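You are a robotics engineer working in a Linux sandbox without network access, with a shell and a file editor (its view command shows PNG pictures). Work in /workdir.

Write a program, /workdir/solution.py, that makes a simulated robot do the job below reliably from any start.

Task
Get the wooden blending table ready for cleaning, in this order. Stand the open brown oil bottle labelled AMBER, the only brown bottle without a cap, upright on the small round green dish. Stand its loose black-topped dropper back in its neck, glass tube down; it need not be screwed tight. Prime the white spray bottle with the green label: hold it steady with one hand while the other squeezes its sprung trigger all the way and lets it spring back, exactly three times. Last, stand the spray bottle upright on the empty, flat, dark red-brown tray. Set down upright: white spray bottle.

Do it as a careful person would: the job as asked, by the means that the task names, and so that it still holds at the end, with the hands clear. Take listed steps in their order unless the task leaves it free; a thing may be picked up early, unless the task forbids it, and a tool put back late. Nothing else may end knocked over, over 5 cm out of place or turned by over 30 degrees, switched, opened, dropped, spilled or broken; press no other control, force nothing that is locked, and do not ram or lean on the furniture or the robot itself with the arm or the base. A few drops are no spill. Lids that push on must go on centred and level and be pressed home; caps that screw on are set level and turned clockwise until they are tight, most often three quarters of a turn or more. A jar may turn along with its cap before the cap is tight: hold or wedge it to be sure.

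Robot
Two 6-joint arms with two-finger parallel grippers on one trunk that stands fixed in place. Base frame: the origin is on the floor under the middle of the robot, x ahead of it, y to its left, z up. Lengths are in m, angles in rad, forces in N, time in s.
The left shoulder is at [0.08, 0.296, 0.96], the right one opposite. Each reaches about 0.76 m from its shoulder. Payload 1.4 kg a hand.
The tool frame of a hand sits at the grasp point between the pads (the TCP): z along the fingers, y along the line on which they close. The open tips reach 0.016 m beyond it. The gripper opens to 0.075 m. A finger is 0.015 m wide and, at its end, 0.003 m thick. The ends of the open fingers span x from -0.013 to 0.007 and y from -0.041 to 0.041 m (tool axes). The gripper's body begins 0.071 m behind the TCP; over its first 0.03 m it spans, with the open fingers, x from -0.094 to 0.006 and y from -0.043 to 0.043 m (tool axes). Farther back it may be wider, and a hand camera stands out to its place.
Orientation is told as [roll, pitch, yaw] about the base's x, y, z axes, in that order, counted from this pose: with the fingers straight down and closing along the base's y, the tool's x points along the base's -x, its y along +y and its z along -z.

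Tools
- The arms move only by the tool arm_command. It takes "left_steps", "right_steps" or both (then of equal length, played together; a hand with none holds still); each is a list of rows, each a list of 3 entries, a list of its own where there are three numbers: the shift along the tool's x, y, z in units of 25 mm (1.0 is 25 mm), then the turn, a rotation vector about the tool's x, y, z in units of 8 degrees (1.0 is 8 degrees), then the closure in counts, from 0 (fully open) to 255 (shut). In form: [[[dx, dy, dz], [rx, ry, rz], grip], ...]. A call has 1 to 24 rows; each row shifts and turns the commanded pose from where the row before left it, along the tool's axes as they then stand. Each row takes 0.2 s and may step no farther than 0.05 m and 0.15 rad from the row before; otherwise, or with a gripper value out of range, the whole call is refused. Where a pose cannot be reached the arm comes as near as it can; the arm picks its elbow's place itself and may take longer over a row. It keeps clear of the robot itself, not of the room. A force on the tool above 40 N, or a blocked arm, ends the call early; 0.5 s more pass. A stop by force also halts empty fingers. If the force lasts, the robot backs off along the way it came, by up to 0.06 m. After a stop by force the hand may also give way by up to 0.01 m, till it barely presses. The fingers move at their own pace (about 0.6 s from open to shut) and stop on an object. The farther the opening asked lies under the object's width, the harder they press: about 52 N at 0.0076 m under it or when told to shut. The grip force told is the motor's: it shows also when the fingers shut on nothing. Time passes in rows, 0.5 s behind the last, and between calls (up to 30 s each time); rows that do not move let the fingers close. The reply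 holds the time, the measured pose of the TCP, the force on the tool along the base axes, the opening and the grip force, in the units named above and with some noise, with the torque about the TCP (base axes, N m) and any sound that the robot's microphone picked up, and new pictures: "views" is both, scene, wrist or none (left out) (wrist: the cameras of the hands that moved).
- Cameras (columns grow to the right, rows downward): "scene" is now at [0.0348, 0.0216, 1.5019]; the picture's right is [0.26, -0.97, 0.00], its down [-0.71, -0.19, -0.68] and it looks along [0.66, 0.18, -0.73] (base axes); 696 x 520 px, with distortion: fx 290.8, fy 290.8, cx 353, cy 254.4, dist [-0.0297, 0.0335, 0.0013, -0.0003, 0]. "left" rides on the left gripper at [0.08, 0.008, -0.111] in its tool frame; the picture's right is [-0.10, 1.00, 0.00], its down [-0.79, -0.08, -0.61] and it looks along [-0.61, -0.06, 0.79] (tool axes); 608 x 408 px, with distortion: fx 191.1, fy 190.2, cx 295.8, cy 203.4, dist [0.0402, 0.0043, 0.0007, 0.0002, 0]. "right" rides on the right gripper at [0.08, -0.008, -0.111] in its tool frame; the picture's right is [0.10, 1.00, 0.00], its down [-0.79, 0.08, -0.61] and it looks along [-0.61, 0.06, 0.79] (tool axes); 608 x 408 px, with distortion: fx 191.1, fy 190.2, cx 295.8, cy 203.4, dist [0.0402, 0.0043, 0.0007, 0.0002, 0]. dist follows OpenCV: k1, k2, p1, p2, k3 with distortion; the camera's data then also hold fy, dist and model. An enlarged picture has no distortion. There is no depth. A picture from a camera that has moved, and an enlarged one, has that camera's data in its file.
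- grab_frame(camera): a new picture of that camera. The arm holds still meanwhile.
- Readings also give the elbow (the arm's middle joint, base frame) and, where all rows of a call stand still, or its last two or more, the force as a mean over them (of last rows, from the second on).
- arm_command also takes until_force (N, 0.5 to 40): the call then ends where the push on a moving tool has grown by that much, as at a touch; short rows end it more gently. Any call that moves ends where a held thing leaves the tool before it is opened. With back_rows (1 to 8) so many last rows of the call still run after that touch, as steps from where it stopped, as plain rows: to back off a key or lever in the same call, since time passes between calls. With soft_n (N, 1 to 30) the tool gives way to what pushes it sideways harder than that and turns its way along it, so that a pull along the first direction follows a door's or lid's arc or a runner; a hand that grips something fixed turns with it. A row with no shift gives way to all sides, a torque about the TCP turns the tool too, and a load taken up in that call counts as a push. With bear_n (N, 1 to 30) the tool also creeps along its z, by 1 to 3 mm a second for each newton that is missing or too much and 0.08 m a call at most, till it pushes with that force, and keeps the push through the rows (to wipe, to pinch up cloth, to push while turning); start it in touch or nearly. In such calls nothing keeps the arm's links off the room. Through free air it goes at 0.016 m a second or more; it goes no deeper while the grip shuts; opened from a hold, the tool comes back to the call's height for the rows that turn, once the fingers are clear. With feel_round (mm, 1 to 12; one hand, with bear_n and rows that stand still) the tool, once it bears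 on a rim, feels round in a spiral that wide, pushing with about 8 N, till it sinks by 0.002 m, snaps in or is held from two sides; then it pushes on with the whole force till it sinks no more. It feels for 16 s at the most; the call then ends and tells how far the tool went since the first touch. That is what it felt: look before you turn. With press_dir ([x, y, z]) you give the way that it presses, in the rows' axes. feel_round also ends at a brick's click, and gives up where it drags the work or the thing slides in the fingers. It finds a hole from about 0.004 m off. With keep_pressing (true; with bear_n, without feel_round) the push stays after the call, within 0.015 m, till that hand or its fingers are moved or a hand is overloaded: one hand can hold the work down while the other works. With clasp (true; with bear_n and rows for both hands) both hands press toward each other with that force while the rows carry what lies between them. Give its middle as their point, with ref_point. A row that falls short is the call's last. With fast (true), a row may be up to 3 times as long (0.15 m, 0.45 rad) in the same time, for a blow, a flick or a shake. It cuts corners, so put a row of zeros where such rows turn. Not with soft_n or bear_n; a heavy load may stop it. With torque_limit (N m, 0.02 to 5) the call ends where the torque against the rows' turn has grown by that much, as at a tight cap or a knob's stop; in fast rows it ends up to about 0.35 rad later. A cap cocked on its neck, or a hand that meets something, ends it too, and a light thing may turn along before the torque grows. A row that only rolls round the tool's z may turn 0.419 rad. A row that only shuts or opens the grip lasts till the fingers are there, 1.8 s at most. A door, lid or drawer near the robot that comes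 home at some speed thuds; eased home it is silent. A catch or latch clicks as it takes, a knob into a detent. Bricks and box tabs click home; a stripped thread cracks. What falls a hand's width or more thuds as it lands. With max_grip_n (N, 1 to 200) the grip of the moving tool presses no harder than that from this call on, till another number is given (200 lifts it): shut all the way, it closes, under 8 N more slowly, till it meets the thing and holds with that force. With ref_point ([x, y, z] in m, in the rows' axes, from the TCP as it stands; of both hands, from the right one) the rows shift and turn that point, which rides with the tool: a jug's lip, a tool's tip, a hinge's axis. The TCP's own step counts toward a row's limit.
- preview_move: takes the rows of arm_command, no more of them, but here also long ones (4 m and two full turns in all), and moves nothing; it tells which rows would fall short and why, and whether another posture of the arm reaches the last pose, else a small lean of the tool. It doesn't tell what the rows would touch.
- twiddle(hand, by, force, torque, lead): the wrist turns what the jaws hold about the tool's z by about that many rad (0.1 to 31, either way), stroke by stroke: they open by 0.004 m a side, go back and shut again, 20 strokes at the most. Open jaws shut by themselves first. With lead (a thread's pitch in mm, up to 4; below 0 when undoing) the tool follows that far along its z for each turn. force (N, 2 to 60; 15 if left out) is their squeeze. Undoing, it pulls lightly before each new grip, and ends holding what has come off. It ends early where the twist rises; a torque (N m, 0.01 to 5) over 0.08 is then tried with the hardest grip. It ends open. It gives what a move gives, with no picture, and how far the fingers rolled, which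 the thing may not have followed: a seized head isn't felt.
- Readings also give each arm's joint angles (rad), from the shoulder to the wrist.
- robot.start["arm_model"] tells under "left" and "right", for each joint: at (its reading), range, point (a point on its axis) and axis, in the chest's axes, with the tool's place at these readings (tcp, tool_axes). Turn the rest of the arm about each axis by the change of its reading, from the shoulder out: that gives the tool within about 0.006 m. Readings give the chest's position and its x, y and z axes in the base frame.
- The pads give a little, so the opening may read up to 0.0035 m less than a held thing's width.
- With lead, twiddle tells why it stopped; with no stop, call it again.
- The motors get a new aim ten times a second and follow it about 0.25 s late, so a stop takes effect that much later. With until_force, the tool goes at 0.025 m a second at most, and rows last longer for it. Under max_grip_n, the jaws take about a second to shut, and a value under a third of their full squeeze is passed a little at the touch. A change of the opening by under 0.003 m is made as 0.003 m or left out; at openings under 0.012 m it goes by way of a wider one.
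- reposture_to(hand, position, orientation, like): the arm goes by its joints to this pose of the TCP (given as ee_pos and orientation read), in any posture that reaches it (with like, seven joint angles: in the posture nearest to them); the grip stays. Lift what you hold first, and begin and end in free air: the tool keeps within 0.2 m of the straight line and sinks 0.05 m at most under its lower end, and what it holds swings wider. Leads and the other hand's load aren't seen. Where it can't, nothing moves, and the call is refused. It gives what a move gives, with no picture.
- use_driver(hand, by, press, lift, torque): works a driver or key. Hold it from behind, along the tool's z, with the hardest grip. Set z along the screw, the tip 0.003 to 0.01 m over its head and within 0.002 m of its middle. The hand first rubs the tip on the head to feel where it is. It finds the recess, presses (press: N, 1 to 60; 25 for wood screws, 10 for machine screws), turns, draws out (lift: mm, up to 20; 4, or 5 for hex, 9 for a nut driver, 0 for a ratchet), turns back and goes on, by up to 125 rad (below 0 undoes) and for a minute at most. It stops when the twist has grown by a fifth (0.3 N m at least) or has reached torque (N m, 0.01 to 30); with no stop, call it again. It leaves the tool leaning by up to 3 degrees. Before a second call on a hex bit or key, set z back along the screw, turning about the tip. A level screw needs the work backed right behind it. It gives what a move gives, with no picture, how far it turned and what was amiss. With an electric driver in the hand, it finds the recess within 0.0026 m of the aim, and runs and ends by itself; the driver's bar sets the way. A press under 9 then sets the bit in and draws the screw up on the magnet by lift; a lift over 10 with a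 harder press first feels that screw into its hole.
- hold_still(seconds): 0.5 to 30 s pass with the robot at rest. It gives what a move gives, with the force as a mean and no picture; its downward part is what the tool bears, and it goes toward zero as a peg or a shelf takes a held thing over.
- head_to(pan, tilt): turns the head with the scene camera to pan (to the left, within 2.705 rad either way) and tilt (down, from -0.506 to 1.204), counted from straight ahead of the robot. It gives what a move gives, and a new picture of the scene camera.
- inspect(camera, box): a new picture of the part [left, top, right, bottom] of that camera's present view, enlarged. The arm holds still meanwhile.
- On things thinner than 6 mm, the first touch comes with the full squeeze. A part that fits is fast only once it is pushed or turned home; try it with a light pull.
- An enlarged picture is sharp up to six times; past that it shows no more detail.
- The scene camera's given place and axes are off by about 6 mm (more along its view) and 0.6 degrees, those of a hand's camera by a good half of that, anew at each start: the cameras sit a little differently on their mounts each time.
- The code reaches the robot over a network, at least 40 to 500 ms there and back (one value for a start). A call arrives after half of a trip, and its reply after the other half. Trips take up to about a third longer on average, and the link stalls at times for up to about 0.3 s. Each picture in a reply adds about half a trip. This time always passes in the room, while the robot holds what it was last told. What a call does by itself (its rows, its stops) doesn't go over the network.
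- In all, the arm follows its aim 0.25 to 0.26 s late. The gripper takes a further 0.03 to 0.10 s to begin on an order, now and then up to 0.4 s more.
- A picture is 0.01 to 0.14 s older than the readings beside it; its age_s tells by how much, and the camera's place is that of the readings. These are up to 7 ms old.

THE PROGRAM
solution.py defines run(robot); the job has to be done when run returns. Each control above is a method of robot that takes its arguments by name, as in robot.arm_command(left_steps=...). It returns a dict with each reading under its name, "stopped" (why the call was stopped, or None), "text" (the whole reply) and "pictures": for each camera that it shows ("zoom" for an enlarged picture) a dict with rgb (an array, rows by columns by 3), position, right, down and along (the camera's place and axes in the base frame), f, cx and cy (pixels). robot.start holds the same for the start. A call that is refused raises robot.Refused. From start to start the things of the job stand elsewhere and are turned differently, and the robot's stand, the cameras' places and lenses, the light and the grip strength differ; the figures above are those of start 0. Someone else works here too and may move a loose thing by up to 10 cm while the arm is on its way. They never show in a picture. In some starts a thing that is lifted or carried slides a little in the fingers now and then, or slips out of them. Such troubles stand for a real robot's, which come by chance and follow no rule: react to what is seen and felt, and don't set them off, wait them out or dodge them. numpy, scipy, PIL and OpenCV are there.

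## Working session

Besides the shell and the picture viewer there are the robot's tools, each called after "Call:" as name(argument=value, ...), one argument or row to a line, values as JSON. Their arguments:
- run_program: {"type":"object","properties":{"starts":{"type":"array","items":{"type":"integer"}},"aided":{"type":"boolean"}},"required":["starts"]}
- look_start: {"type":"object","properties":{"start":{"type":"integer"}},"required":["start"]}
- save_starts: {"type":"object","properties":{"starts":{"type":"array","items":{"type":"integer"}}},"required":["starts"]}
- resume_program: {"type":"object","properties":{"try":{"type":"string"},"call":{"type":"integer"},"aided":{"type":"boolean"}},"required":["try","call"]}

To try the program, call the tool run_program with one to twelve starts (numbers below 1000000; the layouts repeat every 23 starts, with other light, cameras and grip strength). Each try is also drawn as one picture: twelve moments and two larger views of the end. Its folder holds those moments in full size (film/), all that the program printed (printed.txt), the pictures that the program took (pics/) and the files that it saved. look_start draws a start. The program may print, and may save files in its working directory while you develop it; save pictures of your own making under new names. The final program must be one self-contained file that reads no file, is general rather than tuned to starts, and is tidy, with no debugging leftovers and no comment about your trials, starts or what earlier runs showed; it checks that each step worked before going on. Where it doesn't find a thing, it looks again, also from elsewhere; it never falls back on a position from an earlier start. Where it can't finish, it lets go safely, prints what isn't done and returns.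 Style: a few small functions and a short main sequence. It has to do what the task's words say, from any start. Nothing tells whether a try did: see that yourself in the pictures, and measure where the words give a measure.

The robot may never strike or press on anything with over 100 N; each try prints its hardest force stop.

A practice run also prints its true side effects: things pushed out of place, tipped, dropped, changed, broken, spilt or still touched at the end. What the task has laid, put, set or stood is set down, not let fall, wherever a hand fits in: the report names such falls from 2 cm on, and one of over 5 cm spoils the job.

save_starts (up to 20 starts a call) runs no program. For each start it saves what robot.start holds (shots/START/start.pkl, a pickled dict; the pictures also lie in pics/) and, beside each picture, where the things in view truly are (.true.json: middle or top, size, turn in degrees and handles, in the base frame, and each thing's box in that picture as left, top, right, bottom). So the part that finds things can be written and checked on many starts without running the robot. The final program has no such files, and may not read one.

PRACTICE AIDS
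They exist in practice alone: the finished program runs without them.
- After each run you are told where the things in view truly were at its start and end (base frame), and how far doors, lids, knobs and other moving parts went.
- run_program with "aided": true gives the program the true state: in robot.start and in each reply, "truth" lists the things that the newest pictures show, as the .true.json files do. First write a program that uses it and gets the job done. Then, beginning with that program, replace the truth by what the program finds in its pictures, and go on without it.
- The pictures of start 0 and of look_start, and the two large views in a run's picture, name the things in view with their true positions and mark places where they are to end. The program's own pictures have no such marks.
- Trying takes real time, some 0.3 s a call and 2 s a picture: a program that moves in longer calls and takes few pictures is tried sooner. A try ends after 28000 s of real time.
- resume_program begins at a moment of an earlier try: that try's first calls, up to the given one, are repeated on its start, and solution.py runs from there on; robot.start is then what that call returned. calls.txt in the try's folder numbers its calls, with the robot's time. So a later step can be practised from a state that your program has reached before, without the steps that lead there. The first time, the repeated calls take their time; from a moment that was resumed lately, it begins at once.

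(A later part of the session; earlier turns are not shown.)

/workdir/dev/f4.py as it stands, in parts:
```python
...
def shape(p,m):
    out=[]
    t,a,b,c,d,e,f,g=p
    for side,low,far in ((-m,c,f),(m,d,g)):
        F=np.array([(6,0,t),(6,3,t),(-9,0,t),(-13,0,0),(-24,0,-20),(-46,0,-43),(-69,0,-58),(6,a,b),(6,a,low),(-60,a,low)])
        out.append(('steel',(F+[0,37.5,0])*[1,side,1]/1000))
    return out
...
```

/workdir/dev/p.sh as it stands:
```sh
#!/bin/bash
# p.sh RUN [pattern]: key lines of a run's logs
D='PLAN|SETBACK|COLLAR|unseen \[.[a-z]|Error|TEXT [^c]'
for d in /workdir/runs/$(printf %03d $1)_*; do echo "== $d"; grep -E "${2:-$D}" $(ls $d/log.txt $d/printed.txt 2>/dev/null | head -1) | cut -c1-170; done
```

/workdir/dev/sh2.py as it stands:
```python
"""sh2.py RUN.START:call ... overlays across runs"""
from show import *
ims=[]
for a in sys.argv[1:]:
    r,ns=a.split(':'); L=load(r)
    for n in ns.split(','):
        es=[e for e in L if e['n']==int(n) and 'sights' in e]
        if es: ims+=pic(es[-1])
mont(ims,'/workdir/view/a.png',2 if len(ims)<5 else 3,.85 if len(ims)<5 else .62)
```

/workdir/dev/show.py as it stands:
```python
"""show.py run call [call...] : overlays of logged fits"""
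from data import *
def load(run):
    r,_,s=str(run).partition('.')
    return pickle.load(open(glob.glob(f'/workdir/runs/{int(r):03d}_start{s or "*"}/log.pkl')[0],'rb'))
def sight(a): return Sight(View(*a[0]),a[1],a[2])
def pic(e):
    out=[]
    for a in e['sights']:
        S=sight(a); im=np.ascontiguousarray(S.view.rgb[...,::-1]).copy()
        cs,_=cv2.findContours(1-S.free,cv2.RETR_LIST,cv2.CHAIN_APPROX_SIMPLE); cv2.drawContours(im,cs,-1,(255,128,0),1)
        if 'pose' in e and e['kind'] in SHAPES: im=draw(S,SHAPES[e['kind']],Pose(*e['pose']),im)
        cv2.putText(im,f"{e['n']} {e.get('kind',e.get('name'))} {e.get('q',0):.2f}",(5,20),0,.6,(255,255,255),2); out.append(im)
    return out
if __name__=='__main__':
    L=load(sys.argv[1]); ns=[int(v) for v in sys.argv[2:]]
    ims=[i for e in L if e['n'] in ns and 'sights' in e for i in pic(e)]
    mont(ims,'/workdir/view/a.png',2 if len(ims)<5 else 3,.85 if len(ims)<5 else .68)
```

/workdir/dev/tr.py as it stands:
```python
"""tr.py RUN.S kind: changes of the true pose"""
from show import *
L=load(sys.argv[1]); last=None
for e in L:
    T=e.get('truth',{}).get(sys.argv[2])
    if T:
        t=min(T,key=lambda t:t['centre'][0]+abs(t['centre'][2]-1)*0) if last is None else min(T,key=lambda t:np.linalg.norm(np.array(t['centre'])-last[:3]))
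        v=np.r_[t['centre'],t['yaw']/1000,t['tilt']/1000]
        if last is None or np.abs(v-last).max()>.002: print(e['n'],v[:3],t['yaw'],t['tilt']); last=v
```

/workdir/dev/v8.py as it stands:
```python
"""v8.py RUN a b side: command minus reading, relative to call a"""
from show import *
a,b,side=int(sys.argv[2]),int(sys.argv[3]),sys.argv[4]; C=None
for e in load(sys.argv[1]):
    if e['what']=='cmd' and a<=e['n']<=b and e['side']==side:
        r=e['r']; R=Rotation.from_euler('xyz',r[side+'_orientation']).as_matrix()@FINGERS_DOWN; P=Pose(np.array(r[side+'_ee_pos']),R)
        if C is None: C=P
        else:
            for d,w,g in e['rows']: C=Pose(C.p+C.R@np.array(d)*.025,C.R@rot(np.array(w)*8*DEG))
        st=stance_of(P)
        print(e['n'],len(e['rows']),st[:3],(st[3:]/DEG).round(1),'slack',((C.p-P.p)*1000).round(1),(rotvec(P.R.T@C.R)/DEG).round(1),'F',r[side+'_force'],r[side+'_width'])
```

```bash
cd /workdir && dev/p.sh 23 'PLAN|SETBACK|shut.* 0.0(29|3[0-3])' | grep -v 'bottle ->\|dropper ->' | cut -c1-150; sed -n 260,270p runs/023_start22/calls.txt | cut -c1-400
```

```text
== /workdir/runs/023_start15
#12 t9 PLAN spray -> None left z0.188 p0 h-34->-30 [0.476 0.032] [ 0.52 -0.12]
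#23 t32 shut left 0.0302 45.9 shift [ 4.   5.4 -2.8] turn [ 0.7 -0.2  0.8]
#259 t296 PLAN spray -> tray right z0.188 p0 h15->22 [ 0.518 -0.124] [ 0.539 -0.221]
#272 t317 shut right 0.0307 44.1 shift [ 9.6 -1.2 11. ] turn [-0.6  0.  -2.1]
== /workdir/runs/023_start16
#153 t136 PLAN spray -> None left z0.188 p0 h-2->0 [ 0.558 -0.059] [0.615 0.24 ]
#165 t160 shut left 0.0299 44.4 shift [  4.9 -10.4   4.4] turn [-2.3 -1.4  3. ]
#233 t223 PLAN spray -> None left z0.188 p0 h15->-30 [0.592 0.231] [ 0.615 -0.15 ]
#247 t241 shut left 0.0303 44.2 shift [ 5.  -6.2  6.1] turn [-2.2 -1.2  3. ]
#315 t307 PLAN spray -> None left z0.188 p0 h-31->-15 [ 0.609 -0.148] [0.615 0.18 ]
#328 t326 shut left 0.0313 43.8 shift [  2.4 -12.3   3.3] turn [-2.2 -1.4  4. ]
#429 t412 SETBACK the bottle is not to be seen
#463 t450 SETBACK the left arm has no clear way
#465 t453 SETBACK the left arm has no clear way
#467 t455 SETBACK the left arm has no clear way
#469 t458 SETBACK the left arm has no clear way
#519 t502 SETBACK there is no way to reach and carry the thing
#563 t531 SETBACK the bottle is not to be seen
== /workdir/runs/023_start17
#8 t9 PLAN spray -> None left z0.188 p0 h-57->-0 [ 0.563 -0.187] [0.46 0.24]
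#23 t32 shut left 0.0301 44.2 shift [13.4  0.8 -6. ] turn [-0.6  4.2 -0.6]
#246 t237 SETBACK the right hand did not get to the spray
#284 t286 shut right 0.0314 56.0 shift [ 0.7  3.7 -3.4] turn [ 0.6  0.2 -1.2]
#286 t288 SETBACK the trigger did not go all the way
#328 t339 shut right 0.0317 56.2 shift [-0.3  0.2 -4.1] turn [ 0.2  0.3 -1.6]
#330 t340 SETBACK the trigger did not go all the way
#371 t391 shut right 0.0314 55.7 shift [ 0.   1.1 -4.4] turn [ 0.2  0.4 -1.5]
#373 t392 SETBACK the trigger did not go all the way
#386 t411 PLAN spray -> None left z0.188 p0 h-13->-15 [0.469 0.268] [0.52 0.09]
#398 t427 shut left 0.0301 43.6 shift [18.3 -3.5 -5.7] turn [-0.6  3.1 -1.5]
#411 t440 SETBACK the left hand has lost its hold
#434 t471 SETBACK the spray is not to be seen
== /workdir/runs/023_start18
#170 t218 PLAN spray -> None left z0.188 p0 h-32->0 [0.508 0.094] [ 0.615 -0.03 ]
#183 t239 shut left 0.0304 41.9 shift [16.8  0.5 -4.9] turn [1.2 2.8 2.4]
#276 t366 PLAN spray -> tray right z0.188 p0 h14->30 [ 0.603 -0.033] [ 0.447 -0.076]
#289 t390 shut right 0.0334 40.5 shift [-8.1  3.9  9.4] turn [-0.2 -2.1  1. ]
== /workdir/runs/023_start19
#191 t181 PLAN spray -> tray right z0.188 p0 h29->15 [0.435 0.005] [ 0.558 -0.217]
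#205 t199 shut right 0.0314 45.6 shift [20.8 -0.1 -4.2] turn [-1.2  4.8 -2.8]
== /workdir/runs/023_start20
#166 t161 PLAN spray -> tray left z0.188 p0 h-45->-24 [ 0.544 -0.069] [ 0.407 -0.138]
#177 t176 shut left 0.0308 39.5 shift [-0.9  6.7 -3.4] turn [ 0.3  1.1 -0.9]
== /workdir/runs/023_start21
#8 t9 PLAN spray -> None left z0.188 p0 h-5->-60 [0.539 0.177] [ 0.4  -0.21]
#22 t31 shut left 0.0312 42.3 shift [-0.9 -5.8  1.2] turn [0.2 1.7 1.1]
#242 t268 PLAN spray -> tray right z0.188 p0 h13->-21 [ 0.401 -0.207] [ 0.552 -0.219]
#256 t286 shut right 0.0306 43.3 shift [-0.5 -0.3  1.8] turn [-0.9 -0.3 -0.8]
== /workdir/runs/023_start22
#12 t10 PLAN spray -> None right z0.188 p0 h54->-0 [ 0.549 -0.017] [ 0.605 -0.18 ]
#28 t46 shut right 0.0303 43.2 shift [-15.    4.1  -0.1] turn [ 0.1 -0.5  0.7]
#209 t302 SETBACK the left hand did not get to the spray
#232 t342 SETBACK the left hand did not get to the spray
#242 t356 PLAN spray -> None right z0.188 p0 h12->15 [ 0.6   -0.184] [ 0.545 -0.15 ]
#254 t380 shut right 0.0303 43.1 shift [-4.4  5.7  1.5] turn [ 0.4 -0.9  1.3]
#267 t397 SETBACK the right hand has lost its hold
#276 t407 PLAN spray -> None right z0.188 p0 h-5->30 [ 0.594 -0.159] [ 0.545 -0.15 ]
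#287 t431 shut right 0.0303 43.2 shift [-15.2   9.1   0.5] turn [ 0.2 -0.9  1.4]
#386 t578 PLAN spray -> tray right z0.188 p0 h-17->21 [ 0.54  -0.144] [ 0.477 -0.284]
#398 t602 shut right 0.0307 43.7 shift [-5.7  9.4  5.6] turn [ 0.2 -0.8  1.7]
#409 t618 SETBACK the right hand has lost its hold
260 387.7 s arm_command
261 388.9 s arm_command
262 390.1 s arm_command
263 391.4 s arm_command
264 392.5 s arm_command
265 393.7 s arm_command
266 394.9 s arm_command
267 397.3 s arm_command
268 399.0 s arm_command
269 401.8 s arm_command
270 405.8 s arm_command
```

```bash
cd /workdir && sed -n '/^#1[23][0-9]/,/^#154/p' runs/023_start16/log.txt | cut -c1-170 | tail -32; cd dev; python big.py 23.16:147,148 2>&1 | tail -3; cat big.py
```

```text
#531 t504 SURVEY unseen ['bottle'] gone ['bottle'] edge 0.39 clutter 24
#534 t509   locate bottle q0.31 -guess [-9.9  2.3 -0. ] -true [155.1 327.3  -4.5] lean 0.0/0
#535 t509   locate bottle q0.39 -guess [ 20.4 -14.   -0. ] -true [-14.6   6.9  -4.5] lean 0.0/0
#536 t509   locate bottle q0.33 -guess [-2.8  1.6  0. ] -true [278.2 -33.4  -4.5] lean 0.0/0
#537 t509   locate bottle q0.30 -guess [-1.7  8.2  0. ] -true [ 67.2 -38.8  -4.5] lean 0.0/0
#538 t509   locate bottle q0.25 -guess [3.3 2.9 0. ] -true [188.3 203.9  -4.5] lean 0.0/0
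#542 t515   locate bottle q0.59 -guess [-7.5  1.7  0.1] -true [127.5 232.7  -0.4] lean 0.0/0
#543 t515   locate bottle q0.65 -guess [ 26.7 -24.9   0.1] -true [ 23.7 -11.9  -4.4] lean 0.0/0
#544 t515   locate bottle q0.50 -guess [-11.8  -3.5   0. ] -true [143.2 175.5  -0.5] lean 0.0/0
#545 t515   locate bottle q0.56 -guess [ 1.5 -4.6  0. ] -true [24.5 50.4 -0.5] lean 0.0/0
#546 t515   locate bottle q0.66 -guess [-3.9  1.3  0.1] -true [385.1 -77.7  -4.4] lean 0.0/0
#550 t522   locate bottle q0.58 -guess [19.8  8.9  0.1] -true [ 8.8  9.9 -4.4] lean 0.0/0
#551 t522   locate bottle q0.34 -guess [-55. -79.  -0.] -true [222.  414.   -4.5] lean 0.0/0
#552 t522   locate bottle q0.15 -guess [-7.  25.2  0. ] -true [ -54.  -237.8   -4.5] lean 0.0/0
#553 t522   locate bottle q0.53 -guess [-11.5  -0.3   0. ] -true [365.5 -63.3  -4.5] lean 0.0/0
#554 t522   locate bottle q0.50 -guess [-4.5  5.   0. ] -true [352.5  50.   -4.5] lean 0.0/0
#558 t528   locate bottle q0.56 -guess [-2.6  4.3  0. ] -true [370.4 -66.7  -4.5] lean 0.0/0
#559 t528   locate bottle q0.15 -guess [-9.2 -6.6  0. ] -true [ -56.2 -309.6   -4.5] lean 0.0/0
#560 t528   locate bottle q0.58 -guess [16.6  9.6  0.1] -true [ 9.6  6.6 -4.4] lean 0.0/0
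#561 t528   locate bottle q0.46 -guess [2.  9.7 0. ] -true [355.   46.7  -4.5] lean 0.0/0
#562 t528   locate bottle q0.52 -guess [-5.   6.5  0. ] -true [352.  103.5  -4.5] lean 0.0/0
#563 t531 SETBACK the bottle is not to be seen
#565 t532   locate spray q0.62 -guess [2.  1.5 0.2] -true [10.8  4.   1.1] lean 0.1/0 yaw -16/-15
#566 t532   locate dropper q0.69 -guess [1.5 1.1 0. ] -true [12.8  2.2 -0.8] lean 0.0/0
#567 t532   locate bottle q0.63 -guess [-3.5 -3.2  0. ] -true [333.5 593.8  -4.5] lean 0.0/0
#568 t532   locate bottle q0.43 -guess [-1.3  5.4  0. ] -true [15.7  2.4 -4.5] lean 0.0/0
#569 t532   locate bottle q0.56 -guess [-4.9 -0.6  0. ] -true [224.1 352.4  -4.5] lean 0.0/0
#570 t532   locate bottle q0.54 -guess [ 0.7 -6.   0. ] -true [377.7 -65.   -4.5] lean 0.0/0
#571 t532   locate bottle q0.52 -guess [-5.4 -2.8  0. ] -true [319.6 342.2  -4.5] lean 0.0/0
#572 t532   locate dish q0.67 -guess [1.3 1.4 0. ] -true [8.5 2.8 0.5] lean 0.1/0
#573 t532   locate tray q0.77 -guess [1.1 1.  0.1] -true [9.  0.8 1.1] lean 0.2/0 yaw 176/175
#573 t532 SURVEY unseen ['bottle'] gone ['bottle'] edge 0.395 clutter 24
from show import *
ims=[]
for a in sys.argv[1:]:
    r,ns=a.split(':'); L=load(r)
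    for n in ns.split(','):
        ims+=pic([e for e in L if e['n']==int(n) and 'sights' in e][-1])
mont(ims,'/workdir/view/a.png',2,1.15)
```

```bash
cd /workdir && grep -nE '^#(1[0-9]|[0-9]|14[0-9]|15[0-3]) ' runs/023_start16/log.txt | grep -E 'bottle|SURVEY|dropper' | cut -c1-150 | tail -32; grep -E '^#(6[0-9]|7[0-9]|8[0-9]) .*(SURVEY|locate bottle)' runs/023_start16/log.txt | cut -c1-150|head
```

```text
4:#5 t9   locate dropper q0.81 -guess [0.2 0.5 0. ] -true [14.2  4.5  0. ] lean 0.0/0
5:#6 t9   locate bottle q0.74 -guess [-5.2  1.6  0.1] -true [15.8  3.6 -0.4] lean 0.0/0
8:#8 t9 SURVEY unseen [] gone [] edge 0.395 clutter 27
9:#8 t9 PLAN bottle -> dish left z0.056 p30 h20->-30 [0.639 0.11 ] [0.475 0.07 ]
10:#14 t19   locate bottle q0.61 -guess [-8.3  5.5 -2.5] -true [ 7.5  9.2 -2.9] lean 0.0/0
65:#144 t136   locate dropper q0.73 -guess [  0.5 -12.3   0. ] -true [14.9  2.1 -0.9] lean 0.0/0
66:#145 t136   locate bottle q0.47 -guess [ -0.9 -12.6   0. ] -true [13.6  1.8 -0.4] lean 0.0/0
67:#146 t136   locate bottle q0.61 -guess [-8.3 -6.   0. ] -true [340.7 595.   -4.5] lean 0.0/0
68:#147 t136   locate bottle q0.44 -guess [-0.2  5.   0. ] -true [16.8  2.  -4.5] lean 0.0/0
69:#148 t136   locate bottle q0.56 -guess [-2.9 -6.5  0. ] -true [386.1 -65.5  -4.5] lean 0.0/0
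70:#149 t136   locate bottle q0.55 -guess [-5.7  0.1  0. ] -true [231.3 353.1  -4.5] lean 0.0/0
71:#150 t136   locate bottle q0.52 -guess [-5.7 -1.8  0. ] -true [327.3 343.2  -4.5] lean 0.0/0
72:#151 t136   locate bottle q0.44 -guess [  2.1 -12.4   0. ] -true [16.6  2.  -4.5] lean 0.0/0
75:#153 t136 SURVEY unseen ['bottle'] gone ['bottle'] edge 0.395 clutter 27
#66 t64   locate bottle q0.44 -guess [ 2.1 -0.7  0. ] -true [14.4  2.4 -0.4] lean 0.0/0
#68 t64 SURVEY unseen [] gone [] edge 0.395 clutter 27
```

```bash
cd /workdir && sed -n '35,66p' runs/023_start16/log.txt | cut -c1-150; cd dev; python tr.py 23.16 bottle | head -12
```

```text
#71 t71   locate dropper q0.74 -guess [-0.2 -0.1  0. ] -true [14.7  4.   0.1] lean 0.0/0
#73 t71   locate dropper q0.76 -guess [ 1.2 -2.  -2. ] -true [16.1  2.1 -1.9] lean 0.0/0
#73 t71 HAND left shift [ 7.3 -2.2  3.7] turn [-1.4 -1.9  3.4]
#78 t76   locate dropper q0.65 -guess [-0.6  2.6  1.3] -true [14.3  6.7  1.4] lean 0.0/0
#83 t84 shut left 0.0265 16.6 shift [ 7.9 -4.8  2.4] turn [-1.3 -2.1  3.7]
#90 t90   fit dropper q0.83 -guess [-2.8 -1.6  0.8] -true [12.7  2.5 -0.5] lean 1.5/1
#93 t93   fit dropper q0.80 -guess [-1.1 -0.6 -0.2] -true [11.5  3.1 -0.8] lean 2.2/1
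#96 t95   fit dropper q0.77 -guess [-0.8  0.6 -0.2] -true [10.3  5.1 -2.2] lean 2.9/1
#99 t97   fit dropper q0.88 -guess [-1.  -0.1  0.1] -true [ 9.   5.8 -4.5] lean 3.8/1
#101 t100   locate bottle q0.45 -guess [ 0.1 -0.1  0. ] -true [14.5  2.3 -0.4] lean 0.0/0
#103 t100   locate bottle q0.65 -guess [-4.9  2.9 -1. ] -true [ 9.5  5.3 -1.3] lean 0.0/0
#103 t100 HAND left shift [12.8 -7.7  3.4] turn [-2.6 -0.4  3.5]
#104 t100   fit dropper q0.80 -guess [-0.9  0.2 -0.3] -true [15.   4.1 -3.8] lean 3.0/1
#106 t100   tube px [0. 0.] sure 1.0
#106 t100   tube px [-9.1 -6.6] sure 1.0
#106 t100   fit dropper q0.83 -guess [ 2.4 -2.9 -0.1] -true [16.9  2.4 -3.7] lean 1.5/1
#106 t100 REL est [  5.5  -3.  117.7] err [ 2.5 -0.  -3.3]
#111 t104   locate bottle q0.52 -guess [-5.6  1.6 -0.8] -true [ 8.8  4.  -1.2] lean 0.0/0
#112 t104   fit dropper q0.81 -guess [-1.3  1.4  0. ] -true [18.7  1.2 -5.2] lean 0.7/3
#114 t104   tube px [0.9 0.9] sure 1.0
#114 t104   tube px [4.2 4.3] sure 1.0
#114 t104   fit dropper q0.79 -guess [-2.6  3.  -0.1] -true [17.9  2.2 -5.2] lean 1.4/3
#114 t104 REL est [  1.4  -1.2 107.1] err [ 3.4 -0.2 -4.9]
#125 t115   locate bottle q0.53 -guess [ 9.2 -2.4  2.5] -true [23.6  0.   2.2] lean 0.0/0
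#126 t115   fit dropper q0.43 -guess [0.3 6.3 3.4] -true [11.6  5.  -5.6] lean 5.0/15
#126 t115 COLLAR False true [ 0.  0. 37.] 15 0
#137 t126   locate bottle q0.43 -guess [  2.8 -11.5   1.1] -true [15.2  1.9  0.7] lean 0.0/3
#138 t126   fit dropper q0.92 -guess [-1.1 -0.5 -1.2] -true [12.8 13.4 -3.2] lean 3.0/3
#138 t126 COLLAR True true [ 1.  1. 30.] 3 3
#143 t136   locate spray q0.70 -guess [-0.1  0.2  0.2] -true [13.6  0.2  0.5] lean 0.1/0 yaw 13/13
#144 t136   locate dropper q0.73 -guess [  0.5 -12.3   0. ] -true [14.9  2.1 -0.9] lean 0.0/0
#145 t136   locate bottle q0.47 -guess [ -0.9 -12.6   0. ] -true [13.6  1.8 -0.4] lean 0.0/0
4 [0.623 0.106 0.977] 15.0 0
34 [0.622 0.108 1.021] 15.0 1
37 [0.586 0.095 0.992] 3.0 1
40 [0.541 0.083 1.005] -10.0 0
43 [0.5   0.073 1.003] -23.0 1
45 [0.461 0.064 1.008] -35.0 1
55 [0.462 0.066 0.996] -36.0 1
64 [0.463 0.067 0.981] -36.0 0
137 [0.465 0.056 0.981] -46.0 3
143 [0.463 0.055 0.981] -45.0 0
474 [0.464 0.058 1.065] -45.0 1
481 [0.469 0.055 1.002] -45.0 1
```

```bash
cd /workdir && grep -c COLLAR runs/02[0-3]*/log.txt | tr '\n' ' ' | sed 's/runs\///g; s/\/log.txt//g'; echo; for d in runs/02[1-3]*; do echo -n "$d: "; grep COLLAR $d/log.txt | sed 's/.*COLLAR //; s/true//' | tr '\n' '|' | cut -c1-200; echo; done
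```

```text
021_start4:1 021_start5:2 021_start6:1 021_start7:2 021_start8:1 021_start9:2 022_start10:1 022_start12:1 022_start13:1 022_start14:2 022_start4:1 022_start8:0 023_start15:1 023_start16:2 023_start17:2 023_start18:1 023_start19:1 023_start20:1 023_start21:1 023_start22:1 
runs/021_start4: True  [ 0.  0. 29.] 0 0|

runs/021_start5: False  [ 0.  0. 38.] 17 0|True  [ 0.  0. 29.] 0 0|

runs/021_start6: True  [ 0.  0. 29.] 0 0|

runs/021_start7: False  [ 0.  0. 38.] 18 0|True  [ 0.  0. 29.] 0 0|

runs/021_start8: True  [ 0.  0. 29.] 0 0|

runs/021_start9: False  [ 0.  0. 38.] 17 0|True  [ 0.  0. 29.] 0 0|

runs/022_start10: True  [ 0.  0. 29.] 0 0|

runs/022_start12: True  [ 0.  0. 29.] 0 0|

runs/022_start13: True  [ 0.  0. 29.] 0 0|

runs/022_start14: False  [ 0.  0. 38.] 16 0|True  [ 0.  1. 30.] 1 1|

runs/022_start4: True  [ 0.  0. 29.] 0 0|

runs/022_start8: 
runs/023_start15: True  [ 0.  0. 29.] 0 0|

runs/023_start16: False  [ 0.  0. 37.] 15 0|True  [ 1.  1. 30.] 3 3|

runs/023_start17: False  [ 0.  0. 38.] 17 0|True  [ 0.  0. 29.] 0 0|

runs/023_start18: True  [ 0.  0. 29.] 0 0|

runs/023_start19: True  [ 0.  0. 29.] 0 0|

runs/023_start20: True  [ 0.  0. 29.] 0 0|

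runs/023_start21: True  [ 0.  0. 29.] 0 0|

runs/023_start22: True  [ 0.  0. 29.] 0 0|
```

```bash
cd /workdir && awk -F'[# ]' '$2>=205 && $2<=290' runs/023_start17/log.txt | grep -v 'dropper\|locate bottle\|dish\|tray' | cut -c1-150; cd dev; python v8.py 23.17 228 286 right | cut -c1-130
```

```text
#213 t198 COLLAR True true [ 0.  0. 29.] 0 0
#219 t209   locate spray q0.82 -guess [ 1.1  1.8 -0. ] -true [ 2.3 -0.5 -0.3] lean 0.1/1 yaw -47/-49
#223 t209 SURVEY unseen [] gone [] edge 0.39 clutter 24
#226 t215   locate spray q0.81 -guess [-0.1  0.2 -0. ] -true [ 2.3 -0.4 -0.3] lean 0.2/1 yaw -47/-49
#228 t215   locate spray q0.44 -guess [-0.9  0.5  1.6] -true [1.5 0.  1.3] lean 0.1/1 yaw -47/-49
#228 t215 HAND left shift [ 9.9 -1.9 -7.8] turn [ 0.6  0.4 -3.5]
#231 t217   locate spray q0.44 -guess [-0.5 -0.2  1. ] -true [ 1.8 -0.6  0.7] lean 0.1/1 yaw -47/-49
#234 t223 shut left 0.0566 44.7 shift [10.5 -1.7 -8.7] turn [ 1.   0.4 -3.5]
#238 t231   locate spray q0.67 -guess [-0.7 -0.1 -0.3] -true [ 1.5 -1.7 -0.5] lean 0.2/0 yaw -48/-49
#240 t231   locate spray q0.59 -guess [-1.7 -2.9  3.9] -true [ 0.5 -4.4  3.6] lean 0.1/0 yaw -47/-49
#240 t231 HAND right shift [ 1.9  2.6 -2.6] turn [ 0.3  0.4 -1.4]
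#243 t233   locate spray q0.55 -guess [-0.1  0.4 -1.7] -true [ 2.2 -1.1 -2. ] lean 0.1/0 yaw -47/-49
#246 t237 SETBACK the right hand did not get to the spray
#255 t257   locate spray q0.80 -guess [ 2.5  4.8 -0.2] -true [ 2.8 -0.8 -0.4] lean 0.2/0 yaw -47/-48
#259 t257 SURVEY unseen [] gone [] edge 0.39 clutter 22
#262 t262   locate spray q0.80 -guess [ 0.2  0.3 -0.2] -true [ 3.  -0.7 -0.6] lean 0.2/0 yaw -47/-48
#264 t262   locate spray q0.45 -guess [0.2 0.7 1.5] -true [ 3.  -0.1  1.1] lean 0.2/0 yaw -47/-48
#264 t262 HAND left shift [10.2 -2.4 -7.9] turn [ 1.   0.5 -3.6]
#267 t264   locate spray q0.45 -guess [ 0.4  0.4 -0.7] -true [ 3.2 -0.4 -1.2] lean 0.2/0 yaw -47/-48
#270 t270 shut left 0.0566 44.5 shift [ 9.8 -2.8 -7.1] turn [ 0.8  0.6 -3.6]
#274 t278   locate spray q0.66 -guess [ 1.1  0.6 -0.2] -true [ 2.9 -1.3 -0.7] lean 0.2/0 yaw -47/-48
#276 t278   locate spray q0.59 -guess [0.5 0.9 3.5] -true [ 2.3 -0.9  3.1] lean 0.2/0 yaw -47/-48
#276 t278 HAND right shift [ 0.6  0.  -3.4] turn [ 0.1  0.4 -1.6]
#279 t280   locate spray q0.57 -guess [-0.1 -3.7  0.1] -true [ 1.7 -5.5 -0.4] lean 0.2/0 yaw -47/-48
#284 t286 PINCH 0.0314 -0.0 [0.462, 0.25, 1.066] 2 135.0
#284 t286 shut right 0.0314 56.0 shift [ 0.7  3.7 -3.4] turn [ 0.6  0.2 -1.2]
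#286 t288 PINCH 0.0749 -0.0 [0.461, 0.247, 1.066] 1 133.0
#286 t288 SETBACK the trigger did not go all the way
235 1 [ 0.231 -0.401  1.151] [-30.4  39.5] slack [0. 0. 0.] [0. 0. 0.] F [0.5, 0.0, -0.6] 0.0749
236 11 [ 0.243 -0.148  1.139] [13.6 35.5] slack [ 1.7 -2.2  0.6] [ 0.6 -0.1 -0.3] F [1.0, -3.5, -4.7] 0.0749
237 14 [0.412 0.172 1.133] [41.7 10.4] slack [ 2.2  3.2 -0.1] [-0.3 -0.5 -0.4] F [-4.4, -7.7, -3.8] 0.0749
241 1 [0.408 0.178 1.139] [42.6  9.4] slack [ 1.7  2.4 -0.7] [-0.4 -0.3 -0.2] F [1.4, 3.0, 2.9] 0.0749
244 7 [0.451 0.224 1.145] [43.   9.2] slack [10.8  2.4 -7.7] [-0.1 -0.3 -0.1] F [-7.7, -10.6, -2.7] 0.0749
245 2 [0.454 0.227 1.144] [43.2  8.9] slack [ 17.    0.  -14.6] [ 0.6 -0.  -0.2] F [-9.5, -8.6, -0.4] 0.0749
246 2 [0.453 0.226 1.145] [43.2  8.9] slack [ 8.4  0.3 -8.3] [ 0.5 -0.  -0.2] F [-2.8, -2.2, 2.1] 0.0749
247 1 [0.453 0.227 1.145] [43.2  8.9] slack [ 8.4  0.2 -8.2] [ 0.5 -0.  -0.2] F [-2.2, -2.6, 1.5] 0.0749
248 8 [0.41  0.182 1.129] [43.1  9.9] slack [-0.  -2.8  7.8] [ 0.4 -1.   0.1] F [3.7, 4.8, 2.1] 0.0749
249 15 [ 0.241 -0.147  1.145] [13.2 34.7] slack [ 0.2 -3.   4. ] [ 0.6 -0.7  0.1] F [3.3, -0.1, -2.1] 0.0749
250 11 [ 0.231 -0.404  1.157] [-31.7  38.7] slack [0.1 0.  1.6] [-0.2 -0.3 -0.2] F [1.2, 2.3, -4.4] 0.0749
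271 1 [ 0.231 -0.404  1.157] [-31.5  38.6] slack [ 0.1 -0.1  0.9] [ 0.  -0.1 -0.1] F [0.4, 0.6, -0.3] 0.0749
272 11 [ 0.246 -0.151  1.145] [13.  34.7] slack [ 2.3 -1.1  0.1] [ 0.4 -0.2  0. ] F [2.0, -2.1, 0.1] 0.0749
273 15 [0.414 0.178 1.134] [42.2  9.7] slack [3.3 3.1 0.8] [-0.2 -0.5 -0.3] F [-4.7, -8.0, -4.1] 0.0749
277 1 [0.413 0.185 1.142] [42.7  8.9] slack [ 2.9  1.5 -2.6] [ 0.   0.1 -0.6] F [-3.1, -4.5, -2.6] 0.0749
280 7 [0.455 0.227 1.143] [42.9 10.3] slack [10.1  2.5 -8.1] [-0.2 -0.3 -0.4] F [-9.4, -10.9, -3.6] 0.0749
281 1 [0.457 0.229 1.143] [43.3  9.9] slack [ 15.    1.7 -13.8] [-0.1 -0.5 -0.3] F [-7.9, -6.1, 0.9] 0.0749
282 1 [0.457 0.229 1.144] [43.2  9.8] slack [ 8.4  0.7 -8.9] [-0.2 -0.3 -0.3] F [-1.2, 1.6, 4.2] 0.0749
283 1 [0.455 0.233 1.143] [44.6  9.3] slack [10.3 -3.4 -7.8] [ 1.2  0.2 -0.3] F [-5.3, -5.3, 0.2] 0.0314
285 1 [0.451 0.236 1.143] [45.6  9.2] slack [14.8 -6.8 -8.5] [ 2.3  0.2 -0.4] F [0.1, 1.5, -0.2] 0.0749
```

```bash
cd /workdir && awk -F'[# ]' '$2>=185 && $2<=210' runs/023_start22/log.txt | grep -v 'dropper\|locate bottle\|dish\|tray' | cut -c1-150; cd dev; python v8.py 23.22 185 210 left | cut -c1-130
```

```text
#188 t264 COLLAR True true [ 0.  0. 29.] 0 0
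#193 t276   locate spray q0.72 -guess [-4.1  0.6 -0.3] -true [-12.3   9.9  -0.9] lean 0.1/0 yaw -47/-48
#197 t276 SURVEY unseen [] gone [] edge 0.38 clutter 28
#201 t290   locate spray q0.73 -guess [ 0.6  0.5 -0.3] -true [-11.8  10.3  -1.2] lean 0.2/0 yaw -48/-48
#203 t290   locate spray q0.51 -guess [ 18.1 -16.2  10.1] -true [ 5.8 -6.4  9.1] lean 0.1/0 yaw -47/-48
#203 t290 HAND left shift [-24.6  13.   -8.8] turn [-0.7 -0.4  0.4]
#206 t294   locate spray q0.44 -guess [-0.9  2.9 -2.1] -true [-13.3  12.8  -3.1] lean 0.1/0 yaw -47/-48
#209 t302 SETBACK the left hand did not get to the spray
185 1 [0.433 0.092 1.04 ] [-30.7  34.6] slack [0. 0. 0.] [0. 0. 0.] F [1.6, -1.7, 2.1] 0.0363
189 1 [0.433 0.092 1.04 ] [-30.7  34.6] slack [ 0.1 -0.1  0.1] [0. 0. 0.] F [2.1, -2.0, 0.8] 0.0751
190 10 [0.392 0.117 1.117] [-30.7  34.2] slack [-1.7 -0.7  3.3] [ 0.1  0.4 -0.3] F [1.7, -2.8, 0.8] 0.0751
191 14 [0.232 0.399 1.151] [30.1 40.5] slack [-1.  -1.8  4.3] [-0.2  0.2  0.7] F [0.4, -1.1, -3.2] 0.0751
198 1 [0.232 0.399 1.152] [30.1 40.5] slack [-1.  -1.8  3.9] [-0.2  0.2  0.7] F [1.1, -0.9, -2.7] 0.0751
199 10 [0.275 0.181 1.243] [-15.1  19.5] slack [ 2.4 -3.   4.4] [-0.3 -0.3 -0. ] F [0.7, 2.4, -1.9] 0.0751
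200 17 [ 0.523 -0.095  1.046] [-46.4  20. ] slack [-1.3 -4.2 -6.1] [0.9 0.6 0.4] F [-7.8, 5.8, -2.6] 0.0751
204 3 [ 0.539 -0.116  1.054] [-48.   19.5] slack [-1.6 -2.5 -9.1] [0.7 1.5 0.2] F [-7.2, 6.1, -2.9] 0.0751
207 11 [ 0.596 -0.174  1.012] [-48.5  19.7] slack [  4.2  -8.2 -22.5] [ 0.1  2.1 -0.2] F [1.0, 1.7, 1.4] 0.0751
208 2 [ 0.596 -0.175  1.009] [-48.5  20. ] slack [ 10.2 -14.2 -31.6] [-0.5  2.4 -0.5] F [-0.7, 1.9, 2.4] 0.0751
209 2 [ 0.59  -0.17   0.987] [-48.4  22.9] slack [  9.7 -13.1   2.5] [-0.5 -0.5 -0.1] F [1.5, -0.1, -3.6] 0.0751
210 1 [ 0.59  -0.17   0.989] [-48.4  22.7] slack [  9.7 -12.8   0.1] [-0.5 -0.3 -0.1] F [-0.4, -0.1, -2.1] 0.0751
```

```bash
cd /workdir/dev && cat > q1.py <<'E'
from show import *
for spec in sys.argv[1:]:
    r,ns=spec.split(':'); L=load(r)
    for e in L:
        if e['what']=='cmd' and str(e['n']) in ns.split(','):
            t=e['r']['text']; print(e['n'], [l for l in t.split('\n') if not l.startswith(('left_','right_','chest','head','time'))], e['r'][e['side']+'_joint angles'], e['r'][e['side']+'_elbow'])
E
python q1.py 23.17:237,244,245,280 23.22:207,208 | cut -c1-600; python - <<'E'
import pickle
s=pickle.load(open('/workdir/shots/0/start.pkl','rb'))
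for j in s['arm_model']['right']['joints'] if 'joints' in s['arm_model']['right'] else [s['arm_model']['right']]: print(j)
E
```

```text
237 ["right joints allow a turn about the tool's z of: [1.92, -2.094]"] [1.002, 0.36, 0.0, 1.401, -0.003, 1.84, 0.056] [0.121, -0.205, 1.207]
244 ["right joints allow a turn about the tool's z of: [1.92, -2.094]"] [0.983, 0.656, 0.0, 0.923, 0.157, 1.796, 0.066] [0.1611, -0.1491, 1.1689]
245 ["right joints allow a turn about the tool's z of: [1.92, -2.094]"] [0.979, 0.672, 0.0, 0.904, 0.154, 1.787, 0.066] [0.163, -0.1468, 1.1669]
280 ["right joints allow a turn about the tool's z of: [1.92, -2.094]"] [0.979, 0.703, 0.0, 0.831, 0.223, 1.794, 0.061] [0.1661, -0.1419, 1.161]
207 ['left hand out of reach, approached as far as the arm can: row 10 (row 10: the arm is stretched; short by 0.006 m and 0.0 rad)', "left joints allow a turn about the tool's z of: [1.92, -2.094]"] [0.695, 1.199, 0.0, 0.293, 0.426, 1.426, -0.045] [0.2642, 0.1301, 1.056]
208 ['left hand out of reach, approached as far as the arm can: row 1 (row 1: the arm is stretched; short by 0.005 m and 0.0 rad)', "left joints allow a turn about the tool's z of: [1.92, -2.094]"] [0.695, 1.203, 0.0, 0.297, 0.424, 1.426, -0.047] [0.2649, 0.1298, 1.055]
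{'at': [0.19007, 0.13299, 0.0, 2.07275, 0.93532, 1.57743, 0.19164], 'range': [[-2.58309, 3.01942], [-1.53589, 2.05949], [0.0, 0.0], [0.03491, 3.05433], [-1.53589, 1.53589], [0.03491, 3.10669], [-2.05949, 2.05949]], 'point': [[0.06, -0.3, -0.0409], [0.0796, -0.2962, 0.0], [0.0796, -0.2962, 0.0], [0.114, -0.2896, 0.2617], [0.3427, -0.2456, 0.1646], [0.3815, -0.2381, 0.0907], [0.3428, -0.2458, 0.0553]], 'axis': [[0.0, 0.0, 1.0], [-0.189, 0.982, 0.0], [0.0, 0.0, 0.0], [-0.189, 0.982, 0.0], [-0.189, 0.982, 0.0], [-0.982, -0.189, -0.0005], [0.0017, -0.0064, -1.0]], 'slides': [False, False, False, False, False, False, False], 'tcp': [0.299, -0.2466, -0.0757], 'tool_axes': [[-1.0, 0.0014, -0.0018], [0.0014, 1.0, -0.0064], [0.0017, -0.0064, -1.0]]}
```

```bash
cd /workdir && ls runs/023_start17/pics | awk -F_ '$1>=275 && $1<=287' | grep png | tr '\n' ' '; ls runs/023_start17/pics | head -3; ls runs/023_start17/film; cat dev/mont.py | head -12
```

```text
283_scene.png 284_zoom.png 285_zoom.png 286_zoom.png 287_zoom.png 000_left.json
000_left.png
000_right.json
00_0s.png
01_21s.png
02_57s.png
03_85s.png
04_105s.png
05_133s.png
06_190s.png
07_233s.png
08_286s.png
09_343s.png
10_448s.png
11_473s.png
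import sys,cv2,numpy as np
def mont(files,out,cols=2,scale=1.0,crop=None):
    ims=[]
    for f in files:
        im=cv2.imread(f) if isinstance(f,str) else f
        if crop: im=im[crop[1]:crop[3],crop[0]:crop[2]]
        im=cv2.resize(im,None,fx=scale,fy=scale,interpolation=cv2.INTER_CUBIC if scale>1 else cv2.INTER_AREA)
        ims.append(im)
    h=max(i.shape[0] for i in ims); w=max(i.shape[1] for i in ims)
    rows=(len(ims)+cols-1)//cols
    M=np.zeros((rows*h,cols*w,3),np.uint8)
    for k,i in enumerate(ims):
```

```bash
cd /workdir/dev && cat show.py | head -40; python sh2.py 23.17:276,279 && python - <<'E'
import cv2,sys
sys.path.insert(0,'/workdir/dev')
from mont import mont
a=cv2.imread('/workdir/view/a.png'); b=cv2.imread('/workdir/runs/023_start17/film/08_286s.png'); print(a.shape,b.shape)
import numpy as np
b=cv2.resize(b,(a.shape[1],int(b.shape[0]*a.shape[1]/b.shape[1])))
cv2.imwrite('/workdir/view/a.png',np.vstack([a,b]))
E
```

```text
"""show.py run call [call...] : overlays of logged fits"""
from data import *
def load(run):
    r,_,s=str(run).partition('.')
    return pickle.load(open(glob.glob(f'/workdir/runs/{int(r):03d}_start{s or "*"}/log.pkl')[0],'rb'))
def sight(a): return Sight(View(*a[0]),a[1],a[2])
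def pic(e):
    out=[]
    for a in e['sights']:
        S=sight(a); im=np.ascontiguousarray(S.view.rgb[...,::-1]).copy()
        cs,_=cv2.findContours(1-S.free,cv2.RETR_LIST,cv2.CHAIN_APPROX_SIMPLE); cv2.drawContours(im,cs,-1,(255,128,0),1)
        if 'pose' in e and e['kind'] in SHAPES: im=draw(S,SHAPES[e['kind']],Pose(*e['pose']),im)
        cv2.putText(im,f"{e['n']} {e.get('kind',e.get('name'))} {e.get('q',0):.2f}",(5,20),0,.6,(255,255,255),2); out.append(im)
    return out
if __name__=='__main__':
    L=load(sys.argv[1]); ns=[int(v) for v in sys.argv[2:]]
    ims=[i for e in L if e['n'] in ns and 'sights' in e for i in pic(e)]
    mont(ims,'/workdir/view/a.png',2 if len(ims)<5 else 3,.85 if len(ims)<5 else .68)
(348, 1034, 3) (400, 640, 3)
```

View /workdir/view/a.png

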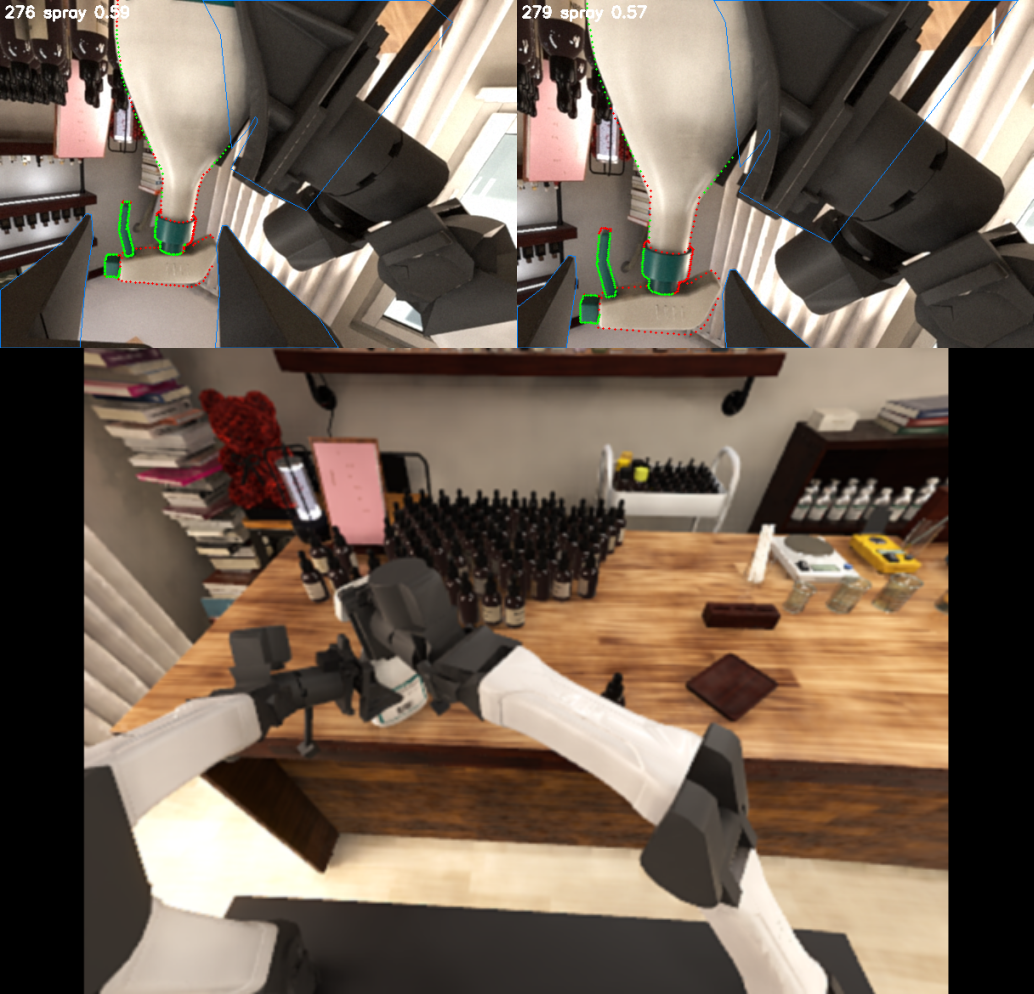

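```bash
cd /workdir && grep -c 'PLAN spray.*z0.065' runs/02[0-3]*/log.txt runs/01[89]*/printed.txt 2>/dev/null | grep -v ':0'; grep -h 'PLAN spray.*z0.188' runs/02[0-3]*/log.txt | wc -l; cat dev/sim.py; cat dev/ed.py; cd dev; python tr.py 23.22 spray | tail -8; python tr.py 23.17 spray | tail -3;  python tr.py 22.8 spray | head; nproc
```

```text
runs/021_start4/log.txt:1
runs/021_start6/log.txt:1
runs/021_start9/log.txt:2
runs/022_start10/log.txt:1
runs/022_start13/log.txt:1
runs/022_start14/log.txt:1
runs/022_start4/log.txt:1
runs/018_start11/printed.txt:1
runs/019_start11/printed.txt:1
31
"""kinematic dry run of the planning flow: sim.py first last [seeds]"""
from data import *
import _lib as M, time, io, contextlib, os
from multiprocessing import Pool
import warnings; warnings.simplefilter('ignore')
class Fake:
    def __init__(s,start): s.start=start; s.r={k:v for k,v in start.items() if k!='pictures'}; s.r['stopped']=None
    def arm_command(s,**k):
        side='left' if 'left_steps' in k else 'right'; r=s.r=dict(s.r)
        p=np.array(r[side+'_ee_pos']); R=Rotation.from_euler('xyz',r[side+'_orientation']).as_matrix()@FINGERS_DOWN
        for d,t,g in k[side+'_steps']: p=p+R@np.array(d)*.025; R=R@rot(np.array(t)*8*DEG)
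        r[side+'_ee_pos']=p; r[side+'_orientation']=Rotation.from_matrix(R@FINGERS_DOWN).as_euler('xyz')
        arm=B.arms[side=='right']; r[side+'_width']=arm.grasp.width if g==255 else OPEN*(1-g/255); return r
def layout(s):
    f=f'/workdir/dev/lay{s}.pkl'
    if not os.path.exists(f):
        d,T=shot(s); T={('bottle' if k=='amber' else k):standing(p,y) for k,(p,y) in T.items()}
        V=View(d['pictures']['scene']); S=Sight(V,wood_colour(V)[0]); e=front_edge(S)
        pickle.dump(({k:tuple(v) for k,v in T.items()},e,clutter(S,e,T)),open(f,'wb'))
    T,e,c=pickle.load(open(f,'rb')); dx,dy=T['dropper'][0][:2]
    c=[(max(b[0],dx+.15+(.085 if b[1]>dy-.06 else .13)),*b[1:]) for b in c]
    return {k:Pose(*v) for k,v in T.items()},e,c
RAD=dict(bottle=.03,dropper=.03,dish=.045,tray=.095,spray=.06)
def trial(a):
    global B
    s,seed=a; rng=np.random.default_rng(1000*s+seed); T,edge,clut=layout(s); d,_=shot(s); V=View(d['pictures']['scene']); log=[]
    if seed:
        for _ in range(100):
            k=['bottle','dropper','dish','tray','spray'][rng.integers(5)]; q=shifted(T[k],level(rng.uniform(0,7))*rng.uniform(.04,.1))
            if q.p[0]>edge+RAD[k] and all(apart(q,T[o])>RAD[k]+RAD[o]+.01 for o in T if o!=k) and gaps(np.array([[*q.p[:2],TABLE+.05,RAD[k]]]),clut)[0]>.01 and min(np.hypot(q.p[0]-.08,q.p[1]-y) for y in(.3,-.3))<.68:
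                T[k]=q; log.append(f'[{k} moved]'); break
    def hidden(k):
        free=uncovered(V,[place(T['spray'],c) for _,c in SHAPES['spray']])
        return k!='spray' and np.hypot(*T['spray'].p[:2])<np.hypot(*T[k].p[:2]) and sample(free,V.pixels(cloud_of(k,T[k]))).mean()<.55
    def survey(b,kinds=tuple(HIDDEN_BY)):
        b.seen={k for k in kinds if not hidden(k)}; b.things.update({k:T[k] for k in b.seen}); b.edge,b.clutter=edge,clut
    def init(b,robot):
        global B; B=b; binit(b,robot)
    def carry(b,plan,target=None):
        if plan: log.append(f"{plan.kind}>{target or plan.goal.p[:2].round(2)}:{plan.arm.side[0]}{'n' if plan.grasp.height>.1 else ''}")
        ocarry(b,plan,target); p=b.things[plan.kind]
        T[plan.kind]=Pose(p.p+rng.normal(size=3)*[.003,.003,0]*(target is None),rot(UP*rng.normal()*.03)@p.R)
    def search(b,k): log.append('search '+k); b.things[k]=T[k]
    def prime(b):
        oprime(b)
        if b.strokes==3: log.append('prime')
    def settle(b,*a): b.seated=True
    M.Bench.survey=survey; M.Bench.__init__=init; M.carry=carry; M.search=search; M.settle=settle; M.STEPS[2]=(*M.STEPS[2][:2],prime); M.TURNS=12
    out=io.StringIO(); t=time.time()
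    with contextlib.redirect_stdout(out): M.run(Fake(d))
    out=out.getvalue().strip().split('\n')
    return out[-1]=='Done.',len([l for l in log if '>' in l]),f"{s}/{seed} {time.time()-t:.0f}s {' '.join(log)} {sorted(set(out[:-1])) or ''} {'' if out[-1]=='Done.' else 'FAIL'}"
binit=M.Bench.__init__; ocarry=M.carry; oprime=M.prime
M.Camera.find_mount=M.confirm=M.sight_in=M.Load.sight=M.Load.seen_by_head=lambda *a:None
if __name__=='__main__':
    ss=eval(sys.argv[1]); seeds=eval(sys.argv[2]); R=[]
    with Pool(2) as p:
        for r in p.imap(trial,[(s,k) for s in ss for k in seeds]):
            R.append(r)
            if len(sys.argv)>3 or not r[0] or r[1]>5 or "'" in r[2]: print(r[2],flush=True)
    print('ok',sum(r[0] for r in R),'of',len(R),'mean carries',np.mean([r[1] for r in R]))
def sub(f,*pairs):
    f='/workdir/'+f; s=open(f).read()
    for a,b in zip(pairs[::2],pairs[1::2]):
        assert a in s,(f,a); s=s.replace(a,b)
    open(f,'w').write(s)
def cut(f,a,b,new):
    f='/workdir/'+f; s=open(f).read(); i=s.index(a); j=s.index(b,i) if b else len(s); open(f,'w').write(s[:i]+new+s[j:])
272 [ 0.602 -0.167  1.065] 99.0 0
303 [ 0.604 -0.167  1.102] 99.0 1
306 [ 0.579 -0.158  1.109] 111.0 4
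309 [ 0.566 -0.156  1.109] 124.0 5
312 [ 0.553 -0.152  1.115] 135.0 6
319 [ 0.55  -0.158  1.087] 134.0 0
327 [ 0.544 -0.154  1.065] 132.0 0
414 [ 0.539 -0.132  1.065] 132.0 0
382 [0.466 0.267 1.065] 137.0 0
399 [0.467 0.267 1.066] 139.0 1
416 [0.426 0.089 0.957] 139.0 91
4 [ 0.482 -0.095  1.065] 168.0 0
43 [ 0.469 -0.087  1.065] 178.0 0
77 [ 0.459 -0.208  1.1  ] -164.0 6
84 [ 0.462 -0.215  1.079] -163.0 2
92 [ 0.457 -0.213  1.065] -163.0 0
2
```

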